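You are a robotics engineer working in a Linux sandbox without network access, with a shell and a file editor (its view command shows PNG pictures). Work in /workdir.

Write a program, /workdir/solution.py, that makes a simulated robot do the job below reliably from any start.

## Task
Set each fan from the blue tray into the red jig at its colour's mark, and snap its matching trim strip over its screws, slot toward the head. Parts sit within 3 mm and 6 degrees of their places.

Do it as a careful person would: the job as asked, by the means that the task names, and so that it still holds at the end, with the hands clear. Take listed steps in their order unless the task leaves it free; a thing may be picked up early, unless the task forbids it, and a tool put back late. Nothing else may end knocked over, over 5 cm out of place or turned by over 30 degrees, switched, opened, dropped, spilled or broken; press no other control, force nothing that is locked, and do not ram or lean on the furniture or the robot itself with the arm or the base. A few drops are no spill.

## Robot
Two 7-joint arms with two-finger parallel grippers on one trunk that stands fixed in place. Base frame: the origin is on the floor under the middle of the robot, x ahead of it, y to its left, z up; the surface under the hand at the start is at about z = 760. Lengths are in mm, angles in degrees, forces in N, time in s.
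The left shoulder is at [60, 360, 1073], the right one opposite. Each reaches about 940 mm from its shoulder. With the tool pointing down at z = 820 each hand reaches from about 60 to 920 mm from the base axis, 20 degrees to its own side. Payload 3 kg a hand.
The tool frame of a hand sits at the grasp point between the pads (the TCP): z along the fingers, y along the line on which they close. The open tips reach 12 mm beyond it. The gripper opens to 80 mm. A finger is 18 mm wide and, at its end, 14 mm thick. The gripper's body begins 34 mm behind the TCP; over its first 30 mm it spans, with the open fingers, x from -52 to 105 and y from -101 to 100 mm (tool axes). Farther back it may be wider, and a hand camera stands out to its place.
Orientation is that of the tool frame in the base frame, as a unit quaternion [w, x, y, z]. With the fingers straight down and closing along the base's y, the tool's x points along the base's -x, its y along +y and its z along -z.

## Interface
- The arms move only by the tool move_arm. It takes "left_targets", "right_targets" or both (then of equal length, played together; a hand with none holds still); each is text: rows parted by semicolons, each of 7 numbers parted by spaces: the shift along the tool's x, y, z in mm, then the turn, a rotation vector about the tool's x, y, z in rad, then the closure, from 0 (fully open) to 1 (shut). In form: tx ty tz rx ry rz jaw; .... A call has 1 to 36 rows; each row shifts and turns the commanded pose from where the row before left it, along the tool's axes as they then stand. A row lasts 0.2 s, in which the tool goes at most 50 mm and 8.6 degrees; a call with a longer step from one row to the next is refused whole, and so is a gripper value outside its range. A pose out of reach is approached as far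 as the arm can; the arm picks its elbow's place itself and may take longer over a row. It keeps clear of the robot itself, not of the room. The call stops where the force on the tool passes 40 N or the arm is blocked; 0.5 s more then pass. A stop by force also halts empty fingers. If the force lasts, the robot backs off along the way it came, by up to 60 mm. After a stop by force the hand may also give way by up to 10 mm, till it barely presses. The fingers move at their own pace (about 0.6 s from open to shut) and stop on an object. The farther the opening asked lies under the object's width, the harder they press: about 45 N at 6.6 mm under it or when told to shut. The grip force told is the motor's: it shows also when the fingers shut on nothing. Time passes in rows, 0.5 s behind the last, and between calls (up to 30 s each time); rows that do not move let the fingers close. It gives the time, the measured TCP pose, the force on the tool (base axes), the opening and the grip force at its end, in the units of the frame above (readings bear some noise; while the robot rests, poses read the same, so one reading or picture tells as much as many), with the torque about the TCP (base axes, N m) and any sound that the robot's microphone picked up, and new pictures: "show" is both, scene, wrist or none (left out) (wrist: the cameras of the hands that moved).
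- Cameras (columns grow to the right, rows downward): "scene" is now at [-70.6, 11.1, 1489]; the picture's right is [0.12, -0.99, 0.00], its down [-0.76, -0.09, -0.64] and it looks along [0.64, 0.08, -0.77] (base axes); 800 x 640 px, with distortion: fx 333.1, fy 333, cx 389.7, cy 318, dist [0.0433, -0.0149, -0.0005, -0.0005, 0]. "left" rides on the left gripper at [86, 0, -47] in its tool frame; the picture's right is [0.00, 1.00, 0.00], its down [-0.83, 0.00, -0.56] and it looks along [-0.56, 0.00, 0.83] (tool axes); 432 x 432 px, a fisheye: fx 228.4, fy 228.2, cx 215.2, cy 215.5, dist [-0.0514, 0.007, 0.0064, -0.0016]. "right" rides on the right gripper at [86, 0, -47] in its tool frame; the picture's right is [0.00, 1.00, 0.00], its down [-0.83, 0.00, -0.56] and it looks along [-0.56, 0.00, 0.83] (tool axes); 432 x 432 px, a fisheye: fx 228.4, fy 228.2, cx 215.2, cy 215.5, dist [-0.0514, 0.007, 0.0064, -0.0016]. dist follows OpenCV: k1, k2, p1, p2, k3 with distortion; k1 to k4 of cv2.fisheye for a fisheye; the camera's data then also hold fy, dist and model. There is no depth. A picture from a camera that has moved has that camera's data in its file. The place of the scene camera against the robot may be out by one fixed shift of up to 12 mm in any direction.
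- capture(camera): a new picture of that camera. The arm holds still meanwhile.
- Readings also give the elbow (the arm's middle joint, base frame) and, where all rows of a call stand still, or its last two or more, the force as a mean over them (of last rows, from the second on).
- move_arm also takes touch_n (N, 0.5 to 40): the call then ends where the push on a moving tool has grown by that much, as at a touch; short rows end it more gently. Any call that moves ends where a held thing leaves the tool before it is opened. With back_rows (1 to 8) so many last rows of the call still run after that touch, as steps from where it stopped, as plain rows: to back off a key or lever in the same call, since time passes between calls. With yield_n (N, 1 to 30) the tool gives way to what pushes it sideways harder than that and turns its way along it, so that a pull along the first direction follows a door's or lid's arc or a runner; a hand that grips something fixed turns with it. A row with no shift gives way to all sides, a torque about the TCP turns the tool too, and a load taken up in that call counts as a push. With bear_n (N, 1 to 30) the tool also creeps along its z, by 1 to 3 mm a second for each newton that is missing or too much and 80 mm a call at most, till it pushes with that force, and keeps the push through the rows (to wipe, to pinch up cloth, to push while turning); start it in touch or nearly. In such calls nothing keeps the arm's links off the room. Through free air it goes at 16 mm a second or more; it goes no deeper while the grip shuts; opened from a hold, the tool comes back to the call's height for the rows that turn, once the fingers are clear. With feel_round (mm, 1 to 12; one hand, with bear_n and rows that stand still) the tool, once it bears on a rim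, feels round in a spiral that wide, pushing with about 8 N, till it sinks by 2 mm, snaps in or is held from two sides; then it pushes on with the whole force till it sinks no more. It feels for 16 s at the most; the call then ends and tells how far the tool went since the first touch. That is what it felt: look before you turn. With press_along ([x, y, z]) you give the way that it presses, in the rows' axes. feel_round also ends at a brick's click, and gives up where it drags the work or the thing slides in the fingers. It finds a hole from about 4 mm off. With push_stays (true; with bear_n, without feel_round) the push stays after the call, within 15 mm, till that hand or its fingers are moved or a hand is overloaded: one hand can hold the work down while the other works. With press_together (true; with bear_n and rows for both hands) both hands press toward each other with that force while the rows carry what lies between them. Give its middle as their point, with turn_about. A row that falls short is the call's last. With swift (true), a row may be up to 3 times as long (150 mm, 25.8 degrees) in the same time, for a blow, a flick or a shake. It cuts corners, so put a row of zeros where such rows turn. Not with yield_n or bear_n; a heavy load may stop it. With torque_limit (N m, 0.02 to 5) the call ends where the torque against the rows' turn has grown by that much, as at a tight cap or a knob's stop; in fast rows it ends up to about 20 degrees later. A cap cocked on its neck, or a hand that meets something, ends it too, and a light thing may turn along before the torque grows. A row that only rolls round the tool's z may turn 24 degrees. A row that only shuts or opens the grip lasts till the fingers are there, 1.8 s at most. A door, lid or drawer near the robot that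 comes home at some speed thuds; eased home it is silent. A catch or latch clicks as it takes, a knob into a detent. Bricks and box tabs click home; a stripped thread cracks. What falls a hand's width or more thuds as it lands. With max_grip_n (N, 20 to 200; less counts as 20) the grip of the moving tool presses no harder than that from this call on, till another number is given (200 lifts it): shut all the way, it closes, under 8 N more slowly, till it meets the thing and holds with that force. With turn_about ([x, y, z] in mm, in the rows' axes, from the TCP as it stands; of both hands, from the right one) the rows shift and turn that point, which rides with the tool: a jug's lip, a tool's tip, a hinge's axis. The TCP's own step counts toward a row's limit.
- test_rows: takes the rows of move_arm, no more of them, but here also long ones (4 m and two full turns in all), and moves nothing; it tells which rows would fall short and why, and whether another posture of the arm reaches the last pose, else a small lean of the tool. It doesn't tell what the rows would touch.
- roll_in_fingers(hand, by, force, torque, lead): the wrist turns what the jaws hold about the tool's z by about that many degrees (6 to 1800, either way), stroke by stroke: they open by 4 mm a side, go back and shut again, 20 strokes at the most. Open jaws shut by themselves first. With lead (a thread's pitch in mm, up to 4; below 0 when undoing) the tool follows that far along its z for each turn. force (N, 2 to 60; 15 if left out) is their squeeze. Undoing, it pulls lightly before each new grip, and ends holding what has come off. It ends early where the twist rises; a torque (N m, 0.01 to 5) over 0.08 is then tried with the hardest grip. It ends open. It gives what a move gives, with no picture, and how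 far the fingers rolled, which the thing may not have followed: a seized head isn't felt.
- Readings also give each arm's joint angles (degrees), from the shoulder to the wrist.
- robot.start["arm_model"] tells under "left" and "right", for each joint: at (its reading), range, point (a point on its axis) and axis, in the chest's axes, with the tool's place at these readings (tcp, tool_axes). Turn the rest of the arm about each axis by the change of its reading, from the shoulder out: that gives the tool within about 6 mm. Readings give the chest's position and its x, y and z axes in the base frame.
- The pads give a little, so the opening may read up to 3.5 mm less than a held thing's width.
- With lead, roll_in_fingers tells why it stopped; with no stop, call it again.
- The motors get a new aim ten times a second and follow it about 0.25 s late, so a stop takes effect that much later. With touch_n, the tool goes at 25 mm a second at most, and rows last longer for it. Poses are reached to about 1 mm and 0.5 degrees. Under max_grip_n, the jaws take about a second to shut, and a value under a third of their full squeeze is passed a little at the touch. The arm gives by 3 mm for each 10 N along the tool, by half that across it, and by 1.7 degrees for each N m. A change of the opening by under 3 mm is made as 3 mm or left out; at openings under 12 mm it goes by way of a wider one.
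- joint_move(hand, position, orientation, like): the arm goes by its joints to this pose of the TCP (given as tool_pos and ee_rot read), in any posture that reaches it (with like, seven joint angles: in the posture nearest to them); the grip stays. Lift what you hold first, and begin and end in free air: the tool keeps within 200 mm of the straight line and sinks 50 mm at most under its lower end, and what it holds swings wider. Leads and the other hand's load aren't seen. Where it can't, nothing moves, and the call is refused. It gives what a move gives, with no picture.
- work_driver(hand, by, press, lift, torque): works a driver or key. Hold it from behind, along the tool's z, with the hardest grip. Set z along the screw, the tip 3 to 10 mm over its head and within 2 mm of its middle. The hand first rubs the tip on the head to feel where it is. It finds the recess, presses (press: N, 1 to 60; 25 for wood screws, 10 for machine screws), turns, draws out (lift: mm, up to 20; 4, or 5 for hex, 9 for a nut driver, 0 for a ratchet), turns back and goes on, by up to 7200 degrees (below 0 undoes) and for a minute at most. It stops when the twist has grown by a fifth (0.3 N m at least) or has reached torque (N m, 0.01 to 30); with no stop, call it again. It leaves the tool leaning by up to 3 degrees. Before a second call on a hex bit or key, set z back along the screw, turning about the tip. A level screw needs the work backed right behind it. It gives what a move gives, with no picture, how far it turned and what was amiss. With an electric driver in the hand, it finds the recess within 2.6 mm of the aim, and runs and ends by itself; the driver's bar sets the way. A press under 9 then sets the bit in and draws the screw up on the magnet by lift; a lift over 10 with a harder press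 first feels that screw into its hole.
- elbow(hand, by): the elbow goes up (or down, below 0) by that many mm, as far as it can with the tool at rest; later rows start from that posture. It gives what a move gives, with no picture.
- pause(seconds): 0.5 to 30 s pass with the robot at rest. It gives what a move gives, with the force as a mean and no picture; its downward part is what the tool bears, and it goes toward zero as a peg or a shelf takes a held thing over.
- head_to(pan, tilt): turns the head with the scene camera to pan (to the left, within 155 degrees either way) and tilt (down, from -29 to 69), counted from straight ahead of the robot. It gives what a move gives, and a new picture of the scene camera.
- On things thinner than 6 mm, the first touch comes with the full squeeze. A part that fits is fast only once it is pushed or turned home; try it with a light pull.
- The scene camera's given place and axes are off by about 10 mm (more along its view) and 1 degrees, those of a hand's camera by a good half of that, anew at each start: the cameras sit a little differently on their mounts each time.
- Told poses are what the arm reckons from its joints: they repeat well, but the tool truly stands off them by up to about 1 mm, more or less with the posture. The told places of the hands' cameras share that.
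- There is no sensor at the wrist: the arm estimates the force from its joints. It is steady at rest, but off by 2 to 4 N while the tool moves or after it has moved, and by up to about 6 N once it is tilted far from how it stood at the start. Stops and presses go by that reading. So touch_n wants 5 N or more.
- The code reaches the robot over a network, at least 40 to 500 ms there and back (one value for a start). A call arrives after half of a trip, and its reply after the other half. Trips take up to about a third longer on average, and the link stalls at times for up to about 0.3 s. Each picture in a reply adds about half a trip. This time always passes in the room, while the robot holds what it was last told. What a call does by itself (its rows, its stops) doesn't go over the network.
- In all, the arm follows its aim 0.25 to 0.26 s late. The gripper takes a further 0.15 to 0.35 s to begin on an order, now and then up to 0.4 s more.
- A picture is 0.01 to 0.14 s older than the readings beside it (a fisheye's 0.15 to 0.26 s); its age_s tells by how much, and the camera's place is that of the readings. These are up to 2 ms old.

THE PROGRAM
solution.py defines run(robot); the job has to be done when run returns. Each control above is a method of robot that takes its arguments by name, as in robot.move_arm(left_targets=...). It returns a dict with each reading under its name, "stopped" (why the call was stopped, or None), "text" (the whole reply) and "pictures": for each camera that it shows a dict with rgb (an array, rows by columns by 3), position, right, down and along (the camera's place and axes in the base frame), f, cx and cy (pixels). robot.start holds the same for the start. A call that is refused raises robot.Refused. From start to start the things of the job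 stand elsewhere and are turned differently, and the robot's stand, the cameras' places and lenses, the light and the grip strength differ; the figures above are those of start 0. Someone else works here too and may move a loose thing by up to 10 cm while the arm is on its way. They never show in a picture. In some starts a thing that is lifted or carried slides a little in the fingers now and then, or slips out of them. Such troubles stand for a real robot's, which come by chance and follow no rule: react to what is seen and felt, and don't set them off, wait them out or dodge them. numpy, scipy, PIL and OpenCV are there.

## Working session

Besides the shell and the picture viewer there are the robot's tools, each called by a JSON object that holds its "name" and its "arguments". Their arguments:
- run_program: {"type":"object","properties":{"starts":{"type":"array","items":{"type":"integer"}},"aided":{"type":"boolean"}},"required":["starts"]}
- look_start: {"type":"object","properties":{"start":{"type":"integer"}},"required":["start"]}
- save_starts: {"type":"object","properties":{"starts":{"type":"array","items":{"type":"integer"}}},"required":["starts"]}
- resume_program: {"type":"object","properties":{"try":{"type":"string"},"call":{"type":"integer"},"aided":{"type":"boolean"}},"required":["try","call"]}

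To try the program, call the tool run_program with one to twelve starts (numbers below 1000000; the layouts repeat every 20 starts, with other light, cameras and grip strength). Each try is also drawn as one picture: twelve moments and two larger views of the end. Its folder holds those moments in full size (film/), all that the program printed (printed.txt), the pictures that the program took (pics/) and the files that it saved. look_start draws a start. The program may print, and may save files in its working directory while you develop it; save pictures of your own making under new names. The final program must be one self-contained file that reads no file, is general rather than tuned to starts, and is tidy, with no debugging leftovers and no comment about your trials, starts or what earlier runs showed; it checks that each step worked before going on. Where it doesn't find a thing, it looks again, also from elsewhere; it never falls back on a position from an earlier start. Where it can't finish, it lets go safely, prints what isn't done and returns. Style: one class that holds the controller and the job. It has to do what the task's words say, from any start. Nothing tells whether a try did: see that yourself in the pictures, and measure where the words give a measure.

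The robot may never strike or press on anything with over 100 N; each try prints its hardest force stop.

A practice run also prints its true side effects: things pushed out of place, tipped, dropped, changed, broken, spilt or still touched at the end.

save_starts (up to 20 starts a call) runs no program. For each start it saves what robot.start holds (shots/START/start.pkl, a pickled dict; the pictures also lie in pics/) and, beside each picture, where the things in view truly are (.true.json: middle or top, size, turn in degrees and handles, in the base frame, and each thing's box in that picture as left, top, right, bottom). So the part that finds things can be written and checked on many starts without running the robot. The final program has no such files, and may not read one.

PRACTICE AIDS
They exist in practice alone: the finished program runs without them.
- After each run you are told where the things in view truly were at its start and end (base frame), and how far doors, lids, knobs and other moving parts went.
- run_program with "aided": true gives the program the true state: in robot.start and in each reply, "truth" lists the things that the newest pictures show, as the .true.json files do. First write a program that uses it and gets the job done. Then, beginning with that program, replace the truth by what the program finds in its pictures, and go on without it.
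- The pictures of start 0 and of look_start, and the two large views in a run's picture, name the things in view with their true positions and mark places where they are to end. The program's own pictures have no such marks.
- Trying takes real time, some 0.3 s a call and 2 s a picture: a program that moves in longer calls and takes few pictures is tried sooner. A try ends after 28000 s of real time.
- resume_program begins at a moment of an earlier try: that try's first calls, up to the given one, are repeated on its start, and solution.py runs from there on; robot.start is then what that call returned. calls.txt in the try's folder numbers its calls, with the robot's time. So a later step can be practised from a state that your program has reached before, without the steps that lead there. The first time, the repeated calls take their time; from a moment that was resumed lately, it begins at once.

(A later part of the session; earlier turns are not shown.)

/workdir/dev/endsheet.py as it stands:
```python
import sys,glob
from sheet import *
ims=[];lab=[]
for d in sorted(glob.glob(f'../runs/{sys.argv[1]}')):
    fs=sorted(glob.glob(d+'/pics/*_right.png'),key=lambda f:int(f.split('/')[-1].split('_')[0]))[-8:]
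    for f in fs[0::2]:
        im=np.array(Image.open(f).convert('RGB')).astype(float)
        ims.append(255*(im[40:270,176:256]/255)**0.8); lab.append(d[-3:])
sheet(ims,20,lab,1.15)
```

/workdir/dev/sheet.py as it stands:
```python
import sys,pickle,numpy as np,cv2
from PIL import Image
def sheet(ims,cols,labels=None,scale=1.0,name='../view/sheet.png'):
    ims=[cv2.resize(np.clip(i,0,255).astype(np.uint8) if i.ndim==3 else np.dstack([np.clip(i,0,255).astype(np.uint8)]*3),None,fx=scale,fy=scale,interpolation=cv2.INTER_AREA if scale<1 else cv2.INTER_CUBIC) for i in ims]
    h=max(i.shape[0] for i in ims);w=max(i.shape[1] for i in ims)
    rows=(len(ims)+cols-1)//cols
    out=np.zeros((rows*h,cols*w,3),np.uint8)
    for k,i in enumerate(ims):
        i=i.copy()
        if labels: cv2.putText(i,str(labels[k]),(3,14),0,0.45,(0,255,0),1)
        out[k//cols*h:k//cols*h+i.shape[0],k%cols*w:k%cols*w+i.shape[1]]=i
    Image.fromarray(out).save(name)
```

View /workdir/view/sheet.png

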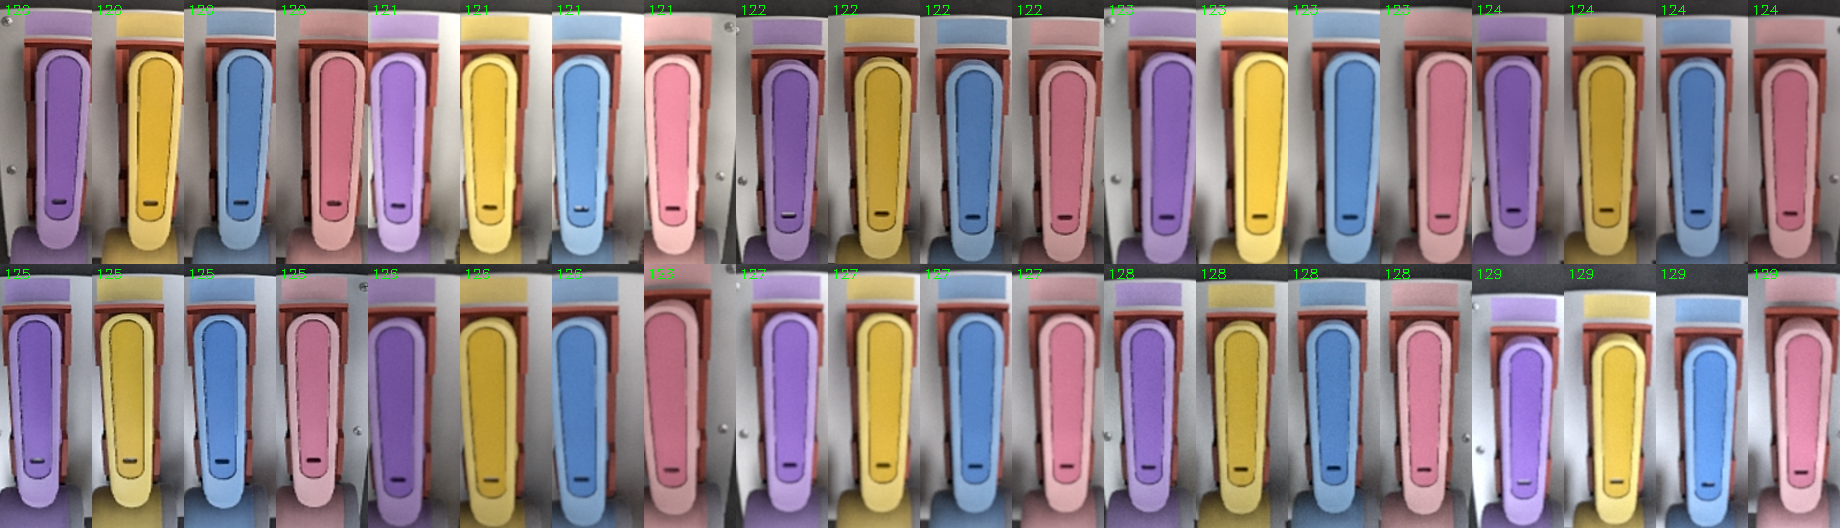

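```bash
cd /workdir; sed -n 420,800p solution.py
```

```text
    eye, finds = views[0].pose[:3, 3], []
    likely = grid[(cv2.blur(plans[0], (3, 3)) > 0.1) & (norm(grid - centre, axis=2) < radius)]
    for pitch, roll in part.slants if len(likely) else ():
        rays = rng.choice(likely, 1000) - eye
        places = eye + rays * (rng.uniform(*heights, (1000, 1)) - eye[2]) / rays[:, 2:]
        tried = agreement(np.c_[places, rng.uniform(-1, 1, (1000, 3)) * (180, 15, 15) + (0, pitch, roll)])
        for size in np.geomspace(1, 0.04, 18):
            best = tried[np.argsort(-tried[:, 6])[:int(20 * size) + 2]]
            changes = size * rng.normal(0, (10, 10, 10, 10, 10, 20), (90, 6)) * (rng.random((90, 6)) < 0.5)
            tried = np.vstack([best, agreement(rng.choice(best, 90)[:, :6] + changes)])
        finds.append(tried[np.argmax(tried[:, 6])])
    *six, _, share = max(finds, key=lambda find: find[6], default=np.zeros(8))
    pose = frame(*six) @ inv(part.middle)
    return rolled(part, pose, 180 * (part is STRIP and pose[2, 2] < 0)), share


def identify(views, part, colour, centre, radius, heights):
    """The pose of a part round `centre`, or None, and whether that is more than a glimpse.

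    A fan whose channel is hidden is placed by its silhouettes.
    """
    span = heights[0] - 40, heights[-1] + 35
    finds = [locate(views, part, colour, centre, radius, span, swell) for swell in part.swells]
    guesses = [pose for pose, _ in finds] + [detect(view, part, colour, centre, radius, heights) for view in views]
    fits = [measure(views, part, colour, guess, (5, 5, 5, 15, 6, 4), (10, 6, 4, 3, 2, 2))
            for guess in guesses if guess is not None]
    stains, spine = [stain(view, part, colour, part.swells[-1]) for view in views], patch(range(-36, 37, 3), [0])
    for pose, agreeing in sorted(fits, key=lambda fit: -fit[1]):
        coloured = np.mean([values_at(view, image, pose, spine) for view, image in zip(views, stains)])
        if agreeing > 0.5 and (part is FAN or coloured > 0.25):
            return headed(views[-1], part, colour, pose), True
    located, share = next((find for find in finds if find[1] > 0.25), (None, 0))
    return located, part is FAN and share > 0.5


def levelled(pose, pitch=0, roll=0):
    """The pose with no more than this much pitch and roll."""
    limits = np.array([180, roll, pitch])
    turns = np.clip(Rotation.from_matrix(pose[:3, :3]).as_euler("ZXY", degrees=True), -limits, limits)
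    return frame(*pose[:3, 3], turns[0], roll=turns[1]) @ frame(pitch=turns[2])


def raised(pose, by):
    return frame(z=by) @ pose


def leaning(tips, by):
    """The tool's pose with its fingertips at `tips`, leaning toward the robot to clear the fans' heads."""
    place = frame(*tips[:3, 3])
    return place @ frame(pitch=-by) @ inv(place) @ tips @ frame(z=TIP) @ DOWN


def underside(opening):
    """Points on the fingertips, the knuckles and the gripper's body, in the tool's frame."""
    faces = (patch(np.linspace(-10, 10, 6), opening / 2 + np.linspace(0, 15, 5), TIP),
             patch((-10, 0, 10), [opening / 2 + 22], -10), patch(range(-52, 106, 13), range(0, 102, 20), -34))
    half = np.vstack([face.reshape(-1, 3) for face in faces])
    return np.vstack([half, half * (1, -1, 1)])


def lies_level(part, pose):
    return all(np.abs(angles(pose)[1:]) < part.tilt)


def wrist_yaw(hand, yaw):
    """A yaw as the wrist gets there, within half a turn of the middle of its range."""
    return (yaw - MIDDLE_YAW[hand] + 180) % 360 - 180 + MIDDLE_YAW[hand]


def way_round(hand, pose):
    """No turn, or half a turn where gripping along the pose's x would bring the wrist near its stops."""
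    return frame(yaw=180 * (abs(wrist_yaw(hand, angles(pose)[0]) - MIDDLE_YAW[hand]) > 115))


class FanJob:
    """The controller of the two arms, and the job. A step that fails its check raises RuntimeError."""

    def __init__(self, robot):
        self.robot = robot
        self.reading = robot.start
        self.heard = ""
        self.closure = dict.fromkeys(SIDE, 0.0)
        self.told_mount = {hand: inv(self.tool(hand)) @ camera_pose(robot.start["pictures"][hand]) for hand in SIDE}
        self.mount = {}
        self.balance = dict.fromkeys(SIDE, 1.0)
        self.rough_jig = None
        self.jig = {}
        self.nest = {}
        self.last_seen = {}
        self.misses = 0
        self.dead_ends = 0
        self.taken_at = {}
        self.stuck = False
        self.rng = np.random.default_rng(0)
        self.set_fans = set()
        self.seats = {}
        self.snapped = set()

    # Moving and looking

    def tool(self, hand):
        w, x, y, z = self.reading[f"{hand}_ee_rot"]
        pose = frame(*self.reading[f"{hand}_tool_pos"])
        pose[:3, :3] = Rotation.from_quat([x, y, z, w]).as_matrix()
        return pose

    def send(self, hand, rows, **options):
        """Plays rows of shifts and turns, and tells why they were stopped, if they were."""
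        for first in range(0, len(rows), 36):
            batch = [(*row, self.closure[hand]) for row in rows[first:first + 36]]
            text = "; ".join(" ".join(f"{number:.5f}" for number in row) for row in batch)
            self.reading = self.robot.move_arm(**{f"{hand}_targets": text}, **options)
            self.heard += str(self.reading.get("heard") or "")
            if self.reading["stopped"]:
                break
        return self.reading["stopped"]

    def move(self, hand, *stations, step=35.0, **options):
        """Takes the tool straight from one pose to the next, and tells why it was stopped, if it was."""
        poses = [self.tool(hand)]
        for station in stations:
            begin, end = numbers(poses[-1] @ DOWN), numbers(station @ DOWN)
            begin[3], end[3] = wrist_yaw(hand, begin[3]), wrist_yaw(hand, end[3])
            count = int(max(norm((end - begin)[:3]) / step, np.abs(end - begin)[3:].sum() / 8)) + 1
            poses += [frame(*six) @ DOWN for six in np.linspace(begin, end, count + 1)[1:]] + [station]
        ways = [inv(one) @ other for one, other in zip(poses, poses[1:])]
        rows = [(*way[:3, 3], *Rotation.from_matrix(way[:3, :3]).as_rotvec()) for way in ways]
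        return self.send(hand, rows, **options)

    def follow(self, hand, *stations, step=35.0, within=8.0):
        """Takes the tool along a way that is expected to be free."""
        for way in (stations, stations[-1:]):
            stopped = self.move(hand, *way, step=step)
            if stopped:
                raise RuntimeError(stopped.split(";")[0])
            if near(self.tool(hand), stations[-1], within, within):
                return
        raise RuntimeError(f"the {hand} arm does not reach there")

    def go(self, hand, pose, within=8.0):
        """Takes the tool to a pose through free air, passing high over the parts where the way is long."""
        here, height = self.tool(hand), JIG.level + 130
        far = norm((here - pose)[:2, 3]) > 50 or gap(here, pose)[1] > 20
        over = [raised(end, height - end[2, 3]) for end in (here, pose) if far and end[2, 3] < height - 10]
        self.follow(hand, *over, pose, within=within)

    def lower(self, hand, pose, force=10):
        """Takes the tool gently to a pose where it may meet something, and tells whether it got there."""
        self.move(hand, pose, step=4, touch_n=force)
        return near(self.tool(hand), pose, 2.5, 3)

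    def lift(self, hand, by):
        self.follow(hand, raised(self.tool(hand), by), step=25)

    def fingers(self, hand, opening):
        self.closure[hand] = 1 - opening / 80
        self.send(hand, [(0,) * 6] * 5)

    def look(self, hand, pose=None):
        """A view from the hand's camera, taken from as near to a pose as the tool gets, or from where it stands."""
        if pose is not None:
            self.go(hand, pose, within=np.inf)
        self.reading = self.robot.pause(seconds=0.5)
        picture = self.robot.capture(camera=hand)["pictures"][hand]
        view = make_view(picture, self.tool(hand) @ self.mount[hand], self.balance[hand])
        view.tool = self.tool(hand)
        return view

    def parked(self, hand):
        """The pose of a hand that waits high up at its own side."""
        return frame(500, self.jig[hand][1, 3] + 400 * SIDE[hand], 1040) @ DOWN

    def unwind(self, hand):
        """Brings an arm whose shoulder has wound itself up back to the posture that it started in."""
        joints = f"{hand}_joint angles"
        if any(np.abs(self.reading[joints][1:3]) > (72, 36)):
            self.move(hand, raised(self.tool(hand), max(JIG.level + 200 - self.tool(hand)[2, 3], 0)))
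            with suppress(self.robot.Refused):
                self.reading = self.robot.joint_move(hand=hand, position=self.parked(hand)[:3, 3].tolist(),
                                                     orientation=[0, 0, 1, 0], like=list(self.robot.start[joints]))

    def park(self, hand):
        self.unwind(hand)
        if not near(self.tool(hand), self.parked(hand), 20, 10):
            self.go(hand, self.parked(hand))

    # The jig

    def find_jig(self):
        """Finds the jig roughly with the scene camera."""
        picture = self.robot.start["pictures"]["scene"]
        for pan in (0, 30, -30, None):
            view = make_view(picture, camera_pose(picture))
            red = likeness(view, JIG.shade)
            score, pose = search(view, red, JIG.pattern, (550, 0, JIG.level + 13), 600, 4, range(-88, 92, 4))
            if score > 0.7:
                self.rough_jig = raised(pose, -13)
                self.jig = dict.fromkeys(SIDE, self.rough_jig)
                return
            if pan is None:
                raise RuntimeError("the jig is not in sight")
            for hand, side in SIDE.items():
                self.go(hand, frame(350, 520 * side, 1080) @ DOWN)
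            picture = self.robot.head_to(pan=pan, tilt=50)["pictures"]["scene"]

    def fit_camera(self, hand, views, reaches, height_spread):
        """Fits the camera's place on the hand and the plate's pose to views of it; gives the share that agrees."""
        jig, mount = self.jig[hand], self.mount[hand]
        for view in views:
            view.pose = view.tool @ mount
        mount_spread, jig_spread = [8, 8, 12, 0.8, 0.8, 0.8], [12, 12, height_spread, 0.1, 0.1, 2]
        spread = mount_spread + jig_spread + [0.25, 0.25, 0.25, 0.05, 0.05, 0.05] * len(views)

        def place(x):
            cameras = [view.pose @ twist(x[12 + 6 * k:]) @ twist(x[:6]) for k, view in enumerate(views)]
            return inv(cameras) @ jig @ twist(x[6:12])

        change, agreeing, seen = fit_edges([plate_edge(view, jig) for view in views], place, spread, reaches)
        self.mount[hand], self.jig[hand] = mount @ twist(change[:6]), jig @ twist(change[6:12])
        return agreeing / max(seen, 1)

    def calibrate(self, hand):
        """Looks at the plate from several sides and touches it, to learn where it and the camera truly are."""
        side = SIDE[hand]
        self.closure[hand], self.mount[hand], self.jig[hand] = 1.0, self.told_mount[hand], self.rough_jig
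        views = [self.look(hand, self.jig[hand] @ frame(10, 0, 170) @ DOWN)]
        *centre, yaw, _, _ = numbers(raised(self.jig[hand], 13))
        red = likeness(views[0], JIG.shade)
        score, pose = search(views[0], red, JIG.pattern, centre, 260, 2, yaw + np.arange(-8, 9))
        if score < 0.5:
            raise RuntimeError("the jig is not under the hand")
        self.jig[hand] = raised(pose, -13)
        self.fit_camera(hand, views, (16, 8, 4, 2), 10)
        for spot in ((0, 0, 120, 70 * side), (10, 110 * side, 130), (0, 0, 120, -70 * side), (72, 76 * side, 55)):
            views.append(self.look(hand, self.jig[hand] @ frame(*spot) @ DOWN))
            self.fit_camera(hand, views, (24, 14, 8, 4, 2), 10)
        touched = self.move(hand, raised(self.tool(hand), -80), step=1.5, touch_n=7)
        missed = self.tool(hand)[2, 3] - TIP - self.jig[hand][2, 3]
        self.lift(hand, 100)
        self.jig[hand], self.mount[hand] = raised(self.jig[hand], missed), frame(z=-missed) @ self.mount[hand]
        if not touched or self.fit_camera(hand, views, (6, 3, 2, 2), 0.05) < 0.8:
            raise RuntimeError("the plate is not felt where it is seen")
        for view in views:
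            view.pose = view.tool @ self.mount[hand]
        grey = colour_at(views[0], self.jig[hand], patch(range(55, 90, 5), range(-120, 121, 10)))
        self.balance[hand] = grey.mean() / grey
        self.read_marks(hand, views[0])

    def read_marks(self, hand, view):
        """Gives each colour the nest whose mark has it."""
        marks = [colour_at(view, self.jig[hand], patch(range(-94, -85), range(y - 12, y + 13, 2))) for y in NESTS]
        hues = cv2.cvtColor(np.float32([marks * self.balance[hand]]), cv2.COLOR_RGB2HSV)[0, :, 0]
        for colour in COLOURS:
            off = np.abs((hues - FAN.shades[colour][0] + 180) % 360 - 180)
            if off.min() < 25:
                self.nest.setdefault(colour, NESTS[np.argmin(off)])

    def home(self, hand, colour):
        """The pose of a fan that lies home in its nest."""
        return self.jig[hand] @ frame(y=self.nest[colour]) @ HOME

    def stance(self, hand, colour):
        """How the tool stands to a part: straight down, or leaning where that brings a far nest within reach."""
        distance = norm(self.home(hand, colour)[:2, 3] - SHOULDER[hand])
        return frame(pitch=-np.interp(distance, (740, 800), (0, 11))) @ DOWN

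    def views_of(self, hand, colour, pose):
        """Two views of a place on top of a fan, steep and slanting."""
        return [self.look(hand, pose @ frame(x, 0, z) @ self.stance(hand, colour)) for x, z in ((35, 65), (0, 32))]

    # Finding and taking parts

    def heights(self, part):
        return self.jig[part.hand][2, 3] + np.array(part.levels)

    def places(self, part):
        """Places to look at, all along the table, beginning with the one where the part is kept."""
        return [apply(self.jig[part.hand], (0, aside * SIDE[part.hand], 0)) for aside in (320, 140, 500, -40, -220)]

    def look_down(self, hand, place, ahead, aside, height):
        x, _, level = self.jig[hand][:3, 3]
        return self.look(hand, frame(min(place[0] + ahead, x + 160), place[1] + aside, level + height) @ DOWN)

    def survey(self, part, colour):
        """The pose of a part that lies where it is kept, or None."""
        place = self.places(part)[0]
        return detect(self.look_down(part.hand, place, 0, 0, 210), part, colour, place, 200, self.heights(part))

    def find(self, part, colour):
        """The pose of a part, wherever and however it lies. What shows from afar is looked at again from close by."""
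        hand, seen = part.hand, self.last_seen.get((part.name, colour))
        for place in ([] if seen is None else [apply(seen, part.centre)]) + self.places(part):
            for ahead, height, radius in ((-5, 190, 150), (25, 135, 50), (10, 135, 50)):
                centre = np.r_[place[:2], self.jig[hand][2, 3] + 25]
                offsets = (ahead, -70), (ahead, 70), (ahead + 45, 0)
                views = [self.look_down(hand, centre, *offset, height) for offset in offsets]
                for view in views if part is STRIP and colour == TRAY_COLOUR else ():
                    hide_tray(view, self.jig[hand])
                pose, sure = identify(views, part, colour, centre, radius, self.heights(part))
                if pose is None or (inv(self.jig[hand]) @ pose)[0, 3] > MAT_DEPTH:
                    break
                if sure and radius == 50:
                    self.last_seen[part.name, colour] = pose
                    return pose
                place = apply(pose, part.centre)
        self.dead_ends += 1
        raise RuntimeError("it is not in sight")

    def grip_on(self, part, colour, pose):
        """The tool's pose for gripping an upright part."""
        return levelled(pose, 30) @ part.grip @ self.stance(part.hand, colour) @ way_round(part.hand, pose)

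    def approach(self, part, colour, expected):
        """Brings the open fingers close over a part, and gives its pose as measured from there."""
        hand = part.hand
        self.last_seen[part.name, colour] = expected
        self.closure[hand] = 1 - part.opening / 80
        spot = self.grip_on(part, colour, levelled(expected)) @ frame(x=-35)
        above = self.look(hand, raised(spot, max(70, JIG.level + 85 - spot[2, 3])))
        pose = detect(above, part, colour, expected[:3, 3], 40, [expected[2, 3], *self.heights(part)])
        if pose is None or not near(expected, pose, 20, 15):
            pose, share = measure([above], part, colour, expected, (2, 2, 2, 2, 2, 2))
            if share < 0.6:
                raise RuntimeError("it is no longer where it was seen")
        close = raised(self.grip_on(part, colour, pose), part.hover + 3)
        self.follow(hand, raised(close, 45))
        self.lower(hand, close)
        views = [above, self.look(hand)]
        pose, share = measure(views, part, colour, levelled(pose, 30), (3, 3, 5, 1, 4, 3))
        if share < 0.7:
            raise RuntimeError("its place could not be measured")
        return rolled(part, pose, 180 * (part is STRIP and dark_middle(views[1], pose)))

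    def holds(self, hand, part):
        return -4 < self.reading[f"{hand}_gripper_width"] - part.section[0] < 1.5

    def in_hand(self, part, colour, guess):
        """The held part's pose in the tool's frame, as the hand's camera shows it now."""
        view = self.look(part.hand)
        expected = view.tool @ guess
        pose, share = measure([view], part, colour, expected, (0.7, 1, 0.7, 0.5, 0.7, 1), (3, 2, 2))
        slides = [frame(x=along, pitch=pitch) for along in range(-8, 9, 4) for pitch in range(-12, 13, 4)]
        slid = [measure([view], part, colour, expected @ slide, (4, 1, 4, 0.5, 5, 2), (4, 3, 2, 2))
                for slide in slides if share < 0.9]
        pose, share = max([(pose, share)] + [fit for fit in slid if fit[1] > share + 0.1], key=lambda fit: fit[1])
        if share < 0.5 or not self.holds(part.hand, part):
            raise RuntimeError("it does not lie in the fingers as it should")
        return inv(view.tool) @ pose

    def take(self, part, colour, pose):
        """Grips an upright part. Gives its pose in the tool's frame, and the pose that the camera shows for that."""
        hand = part.hand
        if not self.lower(hand, self.grip_on(part, colour, pose), 8):
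            raise RuntimeError("something is in the fingers' way")
        self.fingers(hand, 0)
        self.taken_at[hand] = self.tool(hand)
        if not self.holds(hand, part):
            self.fingers(hand, part.opening)
            raise RuntimeError("the fingers did not close on it")
        held = inv(self.tool(hand)) @ levelled(pose, 30)
        shown = self.in_hand(part, colour, held)
        across = inv(held) @ shown
        self.misses = 0
        return held @ frame(y=across[1, 3], yaw=angles(across)[0]), shown

    def headroom(self, hand, poses, points):
        """For each pose, how far points that ride on it stay above the fixtures and the set fans."""
        fans = [SET_FAN + np.multiply((0, 0, 1, 1, 0), self.nest[colour]) for colour in self.set_fans]
        x0, x1, y0, y1, top = np.vstack([FIXTURES, *fans]).T
        x, y, z = np.moveaxis([apply(inv(self.jig[hand]) @ pose, points) for pose in poses], 2, 0)[..., None]
        return np.min(z - top, (1, 2), where=(x0 < x) & (x < x1) & (y0 < y) & (y < y1), initial=99)

    def grips(self, part, lying, opening, height):
        """Ways to grip a part, the best first, each as its merit, the tool's pose and the part's pose once gripped.

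        `lying` is the pose of the part's middle, with z upward.
        """
        choices = [(along, lean, roll) for along in part.holds for lean in part.leans for roll in part.rolls]
        poses = []
        for along, lean, roll in choices:
            slant = levelled(inv(frame(*lying[:3, 3])) @ lying, 25, roll)
```

```bash
cd /workdir; sed -n 800,1104p solution.py
```

```text
            slant = levelled(inv(frame(*lying[:3, 3])) @ lying, 25, roll)
            tips = slant @ way_round(part.hand, slant) @ frame(z=height / 2 - part.bite)
            poses.append(leaning(frame(*apply(lying, (along, 0, 0))) @ tips, lean))
        rooms = self.headroom(part.hand, poses, underside(opening))
        merits = np.minimum(rooms, 0) - np.abs(np.subtract(choices, (0, 0, part.rolls[0]))) @ (0.02, 0.05, 0.05)
        return [(merits[k], raised(poses[k], max(-rooms[k], 0)), levelled(lying, 45, choices[k][2]))
                for k in np.argsort(-merits)]

    def grab(self, part, lying, width, height):
        """Grips a part where the fingers have room, and gives the pose of its middle in the tool's frame, or None."""
        hand, opening = part.hand, width + part.opening - part.section[0]
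        self.closure[hand] = 1 - opening / 80
        tried = []
        for merit, grip, gripped in self.grips(part, lying, opening, height):
            if merit < -part.slack or any(near(grip, other, 12, 90) for other in tried):
                continue
            tried.append(grip)
            self.go(hand, grip @ frame(z=-60))
            self.lower(hand, grip)
            if near(self.tool(hand), grip, 1 + part.bite / 2, 5):
                self.fingers(hand, 0)
                self.taken_at[hand] = self.tool(hand)
                if self.reading[f"{hand}_gripper_width"] > width - 6:
                    return inv(self.tool(hand)) @ gripped
                self.fingers(hand, opening)
            self.follow(hand, grip @ frame(z=-60))
        return None

    def plan_nudge(self, lying):
        """The first and the last pose of the shut fingers on a free way that takes a strip to a better grip.

        A strip that stands on its edge is drawn sideways, so that it topples.
        """
        on_edge = abs(lying[2, 1]) > 0.85
        costs = 0.01, -0.3 if on_edge else 0.05, 0, 0.02
        hand, lying, plans = STRIP.hand, levelled(frame(*numbers(lying)[:5]), 30), []
        for _ in range(150):
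            shift = self.rng.uniform((8, -12, 0, -30), (30, 12, 0, 30)) * self.rng.choice((-1, 1))
            way = [levelled(lying) @ frame(*share * shift) @ inv(levelled(lying)) for share in np.linspace(0, 1, 5)]
            spot = levelled(lying @ frame(self.rng.uniform(-20, 20), 0, 1.2)) @ frame(yaw=self.rng.choice((0, 90)))
            spot, lean = spot @ way_round(hand, spot), self.rng.choice(STRIP.leans)
            tools, strips = [leaning(step @ spot, lean) for step in way], [step @ lying for step in way]
            rooms = self.headroom(hand, tools, underside(0)), self.headroom(hand, strips, prism(81, 10, 3, 3))
            blocked, depth, merit = min(np.min(rooms), 0), (inv(self.jig[hand]) @ strips[-1])[0, 3], -99
            if blocked > -2 and depth > -85:
                merit = self.grips(STRIP, strips[-1], STRIP.opening, STRIP.section[1])[0][0]
                merit = merit if merit > -3 else -8 - depth / 20
            plans.append((merit + blocked - np.abs(shift) @ costs, tools[0], tools[-1]))
        return max(plans, key=lambda plan: plan[0])[1:]

    def nudge(self, lying):
        """Draws a strip along under the shut fingertips, which presses it level, to where it is easier to grip."""
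        hand = STRIP.hand
        first, last = self.plan_nudge(lying)
        self.closure[hand] = 1.0
        self.go(hand, raised(first, 50))
        self.lower(hand, raised(first, -12), 7)
        self.move(hand, raised(last, (self.tool(hand) - first)[2, 3]), step=1.5, bear_n=8, touch_n=20)
        self.lift(hand, 50)

    def clear_away(self, part, colour, pose):
        """Puts a part on a clear place; a fan that lies on its side is tipped so far that it settles upright."""
        hand = part.hand
        quarters = round(angles(pose)[2] / 90) if part is FAN else 2 * int(pose[2, 2] < -0.5)
        lying = pose @ part.middle @ frame(roll=-90 * quarters)
        askew = part is STRIP and abs(lying[2, 1]) > np.sin(np.radians(part.tilt[1]))
        held = None if askew else self.grab(part, lying, *np.roll(part.section, quarters))
        if held is None:
            if part is FAN:
                self.dead_ends += 1
                raise RuntimeError("there is no room for the fingers beside it")
            return self.nudge(lying)
        self.misses = 0
        self.move(hand, raised(self.tool(hand), 40), step=4, touch_n=20)
        if abs(quarters) == 2:
            self.turn_over(part, colour, held)
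            raise RuntimeError("it lay upside down and had to be turned over")
        turns = 90 * (quarters or -SIDE[hand]), 15 * abs(quarters), -58 * quarters
        goal = self.jig[hand] @ frame(*part.clear, 0, *turns) @ inv(held)
        try:
            self.go(hand, raised(goal, 120))
            self.lower(hand, raised(goal, 72 if quarters else -15))
        finally:
            self.last_seen[part.name, colour] = self.tool(hand) @ held @ inv(part.middle)
        self.fingers(hand, 80 if quarters else part.opening)
        self.follow(hand, self.tool(hand) @ frame(z=-70))

    def turn_over(self, part, colour, held):
        """Passes an upside-down part to the other hand, which takes it from behind and lays it where it belongs."""
        giver, taker = part.hand, OTHER[part.hand]
        width, height = part.section
        self.go(giver, self.jig[giver] @ frame(z=200, roll=-90 * SIDE[giver]) @ DOWN)
        along = next(x for x in part.holds if abs(x - inv(held)[0, 3]) > 24)
        stance = self.stance(taker, colour) @ frame(yaw=180 * (held[0, 0] > 0))
        hold = frame(along, 0, height / 2 + TIP - part.bite - 3) @ stance
        grip = self.jig[taker] @ inv(self.jig[giver]) @ self.tool(giver) @ held @ frame(roll=180) @ hold
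        rest = self.home(taker, colour) @ part.seat
        self.taken_at[taker] = rest @ part.middle @ hold
        self.closure[taker] = 1 - (width + 20) / 80
        try:
            self.go(taker, grip @ frame(z=-70))
            self.lower(taker, grip)
            self.fingers(taker, 0)
            if not self.holds(taker, part):
                raise RuntimeError("the other hand did not get hold of it")
            self.fingers(giver, width + 20)
            self.last_seen[part.name, colour] = rest
            self.follow(giver, self.tool(giver) @ frame(z=-200), within=100)
            self.park(giver)
        finally:
            self.let_go(taker)
            self.park(taker)

    def pick(self, part, colour):
        """Finds a part and takes it, first laying it out afresh where it lies awkwardly. Gives what `take` gives."""
        pose = None if (part.name, colour) in self.last_seen else self.survey(part, colour)
        for _ in range(4):
            if pose is None:
                pose = self.find(part, colour)
            room = self.headroom(part.hand, [self.grip_on(part, colour, pose)], underside(part.opening))[0]
            if lies_level(part, pose) and room > -2 and self.misses < 2:
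                self.misses += 1
                pose = self.approach(part, colour, pose)
                if lies_level(part, pose):
                    return self.take(part, colour, pose)
            self.clear_away(part, colour, pose)
            pose = None
        raise RuntimeError("it does not come to lie upright")

    def crosswise(self, hand, held, y, z):
        """The pose of a held part in the lane that runs along the row of nests."""
        return self.jig[hand] @ frame(LANE, y, z, -90 * SIDE[hand] + 180 * (held[0, 0] > 0))

    def clear_to(self):
        """How far to the left a part may be carried along the lane before it comes near a fan."""
        return min((self.nest[colour] for colour in self.set_fans), default=NESTS[-1] + 76) - 66

    def carry(self, part, colour, held, goal):
        """Carries a held part to a pose, end first and no higher than the fans ask for, so that it cannot fall far."""
        hand = part.hand
        here = self.tool(hand) @ held
        (_, y0, z0), (_, y1, z1) = apply(inv(self.jig[hand]), [here[:3, 3], goal[:3, 3]])
        clear_to = self.clear_to()
        first, last = max(part.carry[int(y0 > clear_to)], z0 + 22), max(part.carry[int(y1 > clear_to)], z1)
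        step_at = np.clip(clear_to, *sorted((y0, y1)))
        corners = (y0, first), (step_at, first), (step_at, last), (y1, last)
        lane = [self.crosswise(hand, held, y, z) for y, z in corners]
        across = lane if abs(y1 - y0) > 30 else [raised(goal, max(first, last) - z1)]
        stations = [raised(here, first - z0), *across, raised(goal, last - z1), goal]
        try:
            self.follow(hand, *(station @ inv(held) for station in stations), step=25)
        finally:
            self.last_seen[part.name, colour] = self.tool(hand) @ held

    def after_slide(self, part, colour, held, shown):
        """The held part's pose in the tool's frame, corrected if the camera shows that it has slid."""
        now = self.in_hand(part, colour, shown)
        before, after = (apply(inv(self.mount[part.hand]) @ pose, part.outline[0]) for pose in (shown, now))
        swing = norm(np.cross(before, after), axis=1) / (norm(before, axis=1) * norm(after, axis=1))
        return held @ inv(shown) @ now if np.degrees(swing.max()) > 0.6 else held

    def let_go(self, hand):
        """Puts what a hand holds down, if it can where that was taken, and draws the hand up."""
        self.unwind(hand)
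        taken_at = self.taken_at.pop(hand, None)
        if taken_at is not None and self.closure[hand] == 1 and self.reading[f"{hand}_gripper_width"] > 2:
            try:
                self.go(hand, raised(taken_at, 70))
                below = raised(taken_at, -3)
            except RuntimeError:
                below = raised(self.tool(hand), JIG.level + TIP - self.tool(hand)[2, 3])
            self.lower(hand, below, 7)
            self.fingers(hand, self.reading[f"{hand}_gripper_width"] + 10)
        self.move(hand, raised(self.tool(hand), max(JIG.level + 130 - self.tool(hand)[2, 3], 10)), step=20)

    # The job

    def set_fan(self, colour):
        """Sets a fan into its nest and sees that it lies there."""
        hand, home = FAN.hand, self.home(FAN.hand, colour)
        held, shown = self.pick(FAN, colour)
        self.carry(FAN, colour, held, raised(home, FAN.hover))
        for along in (0, 1.5, -1.5):
            goal = home @ frame(x=along) @ inv(self.after_slide(FAN, colour, held, shown))
            self.follow(hand, raised(goal, FAN.hover))
            self.move(hand, raised(goal, -3), step=2.5, touch_n=10)
            if self.tool(hand)[2, 3] < goal[2, 3] + 2.5:
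                break
            self.follow(hand, raised(goal, FAN.hover))
        else:
            self.dead_ends += 1
            raise RuntimeError("it does not go into its nest")
        self.fingers(hand, FAN.opening)
        self.last_seen[FAN.name, colour] = home
        self.lift(hand, 45)
        self.fan_in_nest(hand, colour)
        self.set_fans.add(colour)

    def fan_in_nest(self, hand, colour):
        """The measured pose of a fan that lies home in its nest."""
        home = self.home(hand, colour)
        pose, share = measure(self.views_of(hand, colour, home), FAN, colour, home, (2, 2, 2, 0.3, 2, 1))
        if share < 0.6 or not near(pose, home, 2.5, 2):
            raise RuntimeError("the fan does not lie home in its nest")
        return home @ frame(*(inv(home) @ pose)[:2, 3], 0, angles(inv(home) @ pose)[0])

    def strip_in_seat(self, colour, seat):
        """Whether a strip lies in its seat, the right way up and round."""
        views = self.views_of(STRIP.hand, colour, seat)
        pose, share = measure(views, STRIP, colour, raised(seat, 1), (3, 2, 2, 0.5, 2, 3))
        self.last_seen[STRIP.name, colour] = pose
        off = numbers(inv(seat) @ headed(views[0], STRIP, colour, pose))
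        return share > 0.45 and norm(off[:2]) < 2.5 and abs(off[3]) < 3 and not dark_middle(views[1], raised(seat, 1))

    def press(self, colour, seat):
        """Presses a strip with the shut fingertips; tells whether it snapped."""
        hand = STRIP.hand
        self.fingers(hand, 0)
        for along, force in ((-10, 28), (8, 30), (-28, 30)):
            spot = seat @ frame(along, 0, TIP) @ self.stance(hand, colour)
            self.go(hand, raised(spot, 10))
            self.move(hand, raised(spot, -force / 2), step=1.5, touch_n=force)
            self.lift(hand, 30)
            if "snap" in self.heard:
                return True
        return False

    def lay_strip(self, colour, seat):
        """Lays a strip into its fan's seat."""
        hand = STRIP.hand
        held, shown = self.pick(STRIP, colour)
        self.carry(STRIP, colour, held, self.crosswise(hand, held, self.clear_to() - 2, STRIP.carry[0]))
        held = self.after_slide(STRIP, colour, held, shown)
        self.carry(STRIP, colour, held, raised(seat, STRIP.hover))
        self.lower(hand, raised(seat, 2) @ inv(held), 8)
        self.fingers(hand, 20)
        self.lift(hand, 20)
        if not self.strip_in_seat(colour, seat):
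            raise RuntimeError("it has not dropped into its seat")

    def fit_strip(self, colour):
        """Lays a strip into its seat, unless it lies there, and presses it home."""
        self.closure[STRIP.hand] = 1 - STRIP.opening / 80
        if colour not in self.seats:
            self.set_fans.remove(colour)
            self.seats[colour] = self.fan_in_nest(STRIP.hand, colour) @ STRIP.seat
            self.set_fans.add(colour)
        seat, seen = self.seats[colour], self.last_seen.get((STRIP.name, colour))
        stuck, self.stuck = self.stuck, False
        if stuck or seen is None or not near(seen, seat, 30, 30) or not self.strip_in_seat(colour, seat):
            self.lay_strip(colour, seat)
        self.stuck = not self.press(colour, seat)
        if self.stuck:
            raise RuntimeError("it does not snap")
        self.snapped.add(colour)

    def attempt(self, hand, what, step, argument):
        """Does a step with one hand, the other out of its way, and tells whether it worked."""
        try:
            self.park(OTHER[hand])
            self.unwind(hand)
            step(argument)
            return True
        except (RuntimeError, self.robot.Refused) as trouble:
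            print(f"The {what}: {trouble}.")
            self.let_go(hand)
            return False

    def assemble(self, colour):
        """Sets one fan and fits its strip, trying again where a step fails. After two dead ends it has to wait."""
        self.misses, self.dead_ends, self.heard, self.stuck = 0, 0, "", False
        for _ in range(10):
            if colour not in self.snapped and self.dead_ends < 2:
                part, step = (STRIP, self.fit_strip) if colour in self.set_fans else (FAN, self.set_fan)
                self.attempt(part.hand, f"{colour} {part.name}", step, colour)

    def work(self):
        self.find_jig()
        for hand in ("right", "left"):
            if not any(self.attempt(hand, f"{hand} camera", self.calibrate, hand) for _ in range(3)):
                raise RuntimeError(f"the {hand} camera cannot be calibrated")
        for colour in 3 * sorted(self.nest, key=self.nest.get, reverse=True):
            self.assemble(colour)
        self.park(FAN.hand)
        for colour in sorted(self.snapped, key=self.nest.get):
            if not self.strip_in_seat(colour, self.seats[colour]):
                self.snapped.remove(colour)

    def run(self):
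        try:
            self.work()
        except (RuntimeError, self.robot.Refused) as trouble:
            print(f"Stopped: {trouble}.")
        for hand in self.jig:
            with suppress(RuntimeError, self.robot.Refused):
                self.let_go(hand)
                self.park(hand)
        for colour in COLOURS:
            if colour not in self.snapped:
                lack = "has no strip snapped on" if colour in self.set_fans else "is not in the jig"
                print(f"Not done: the {colour} fan {lack}.")


def run(robot):
    FanJob(robot).run()
```

View /workdir/runs/035_start120/film.png

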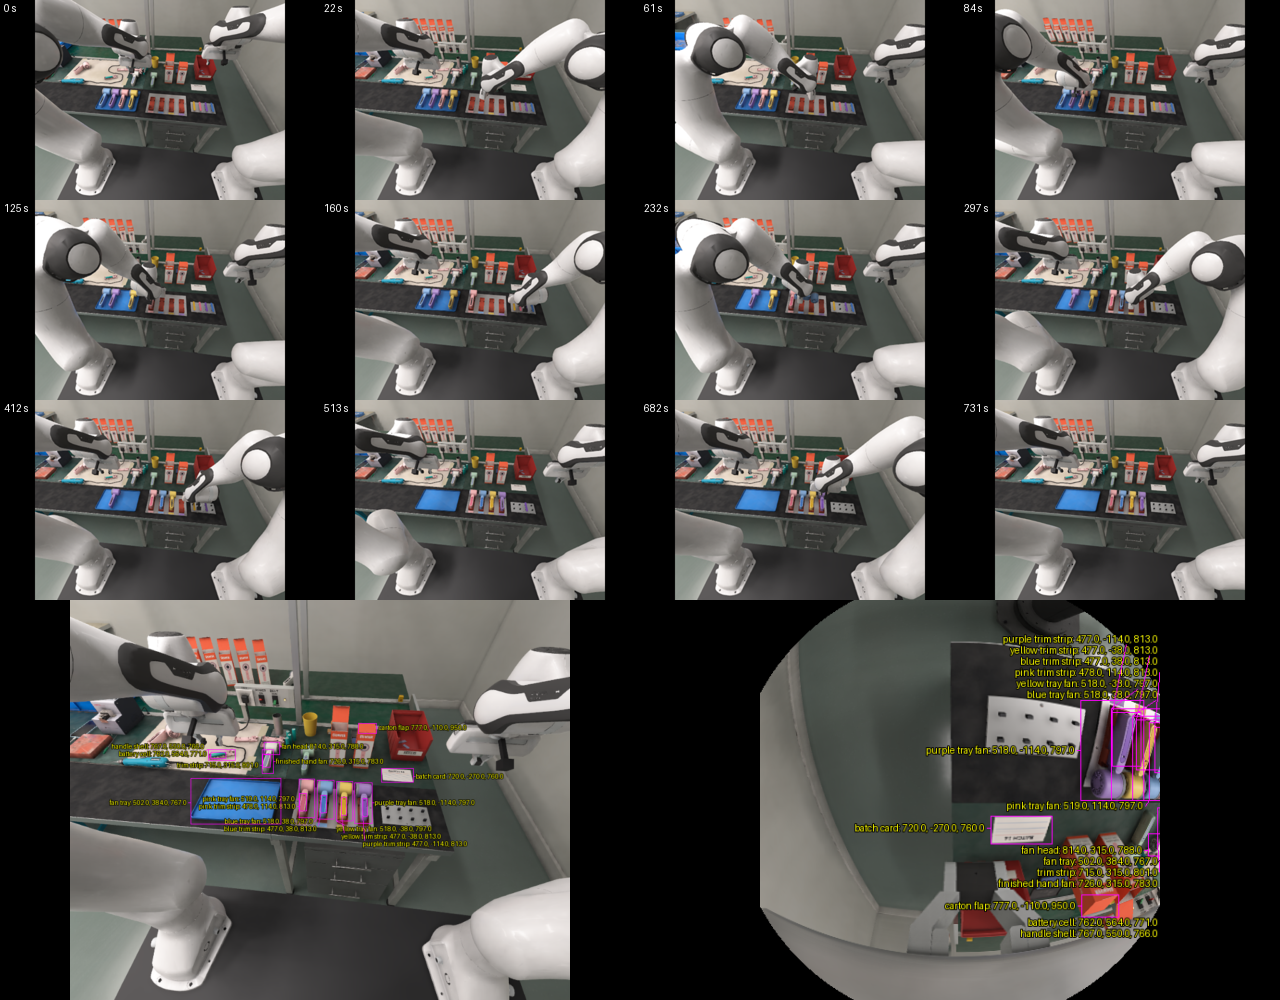

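```bash
cd /workdir; ls runs | tr '\n' ' '; echo; ls runs/035_start120; cd dev; python endsheet.py '032*'; cmp <(cat main.py job.py) ../solution.py && echo same; grep -nE "open\(|truth|pickle|imwrite|np\.save|np\.load" ../solution.py; awk 'length>120' ../solution.py | wc -l
```

```text
002_start13 003_start0 004_start0 005_start0 006_start11 006_start13 006_start17 006_start2 006_start6 006_start9 007_start0 007_start2 008_start0 009_start2 009_start21 009_start23 009_start24 009_start25 009_start26 009_start27 009_start28 010_start21 011_start24 011_start26 012_start40 012_start41 012_start42 012_start43 012_start44 012_start45 013_start46 013_start47 013_start48 013_start49 013_start50 013_start51 014_start47 015_start52 015_start53 016_start46 016_start52 017_start54 017_start55 017_start56 017_start57 017_start58 018_start56 019_start56 020_start58 021_start58 022_start60 022_start61 022_start62 022_start63 022_start64 022_start65 023_start60 023_start62 024_start60 024_start62 025_start66 025_start67 025_start68 025_start69 025_start70 025_start71 026_start72 026_start73 026_start74 026_start75 026_start76 026_start77 026_start78 026_start79 027_start77 028_start80 028_start81 028_start82 028_start83 028_start84 028_start85 028_start93 028_start98 029_start98 030_start86 030_start87 030_start88 030_start89 030_start90 030_start91 031_start100 031_start101 031_start102 031_start103 031_start104 031_start105 031_start106 031_start107 031_start108 031_start109 032_start110 032_start111 032_start112 032_start113 032_start114 032_start115 032_start116 032_start117 032_start118 032_start119 033_start112 034_start112 035_start120 035_start121 035_start122 035_start123 035_start124 035_start125 035_start126 035_start127 035_start128 035_start129 
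calls.txt
film
film.png
pics
printed.txt
solution.py
same
0
```

View /workdir/view/sheet.png

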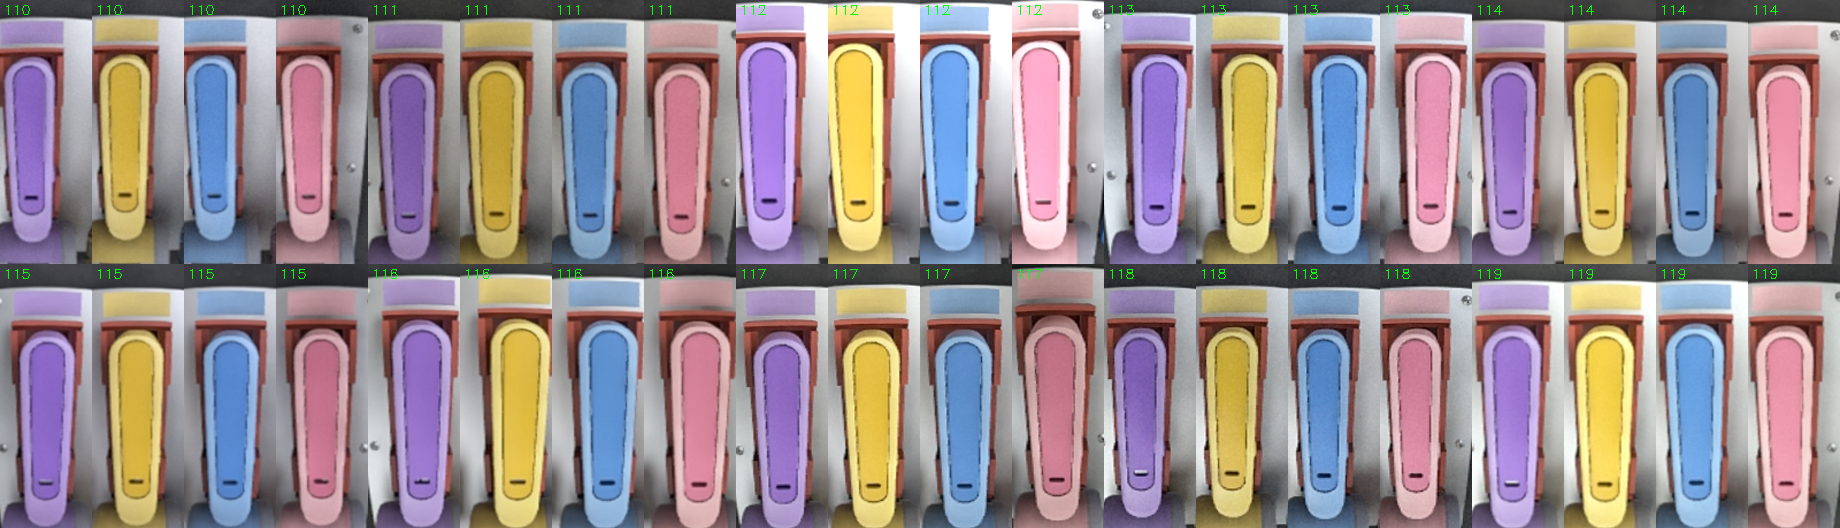

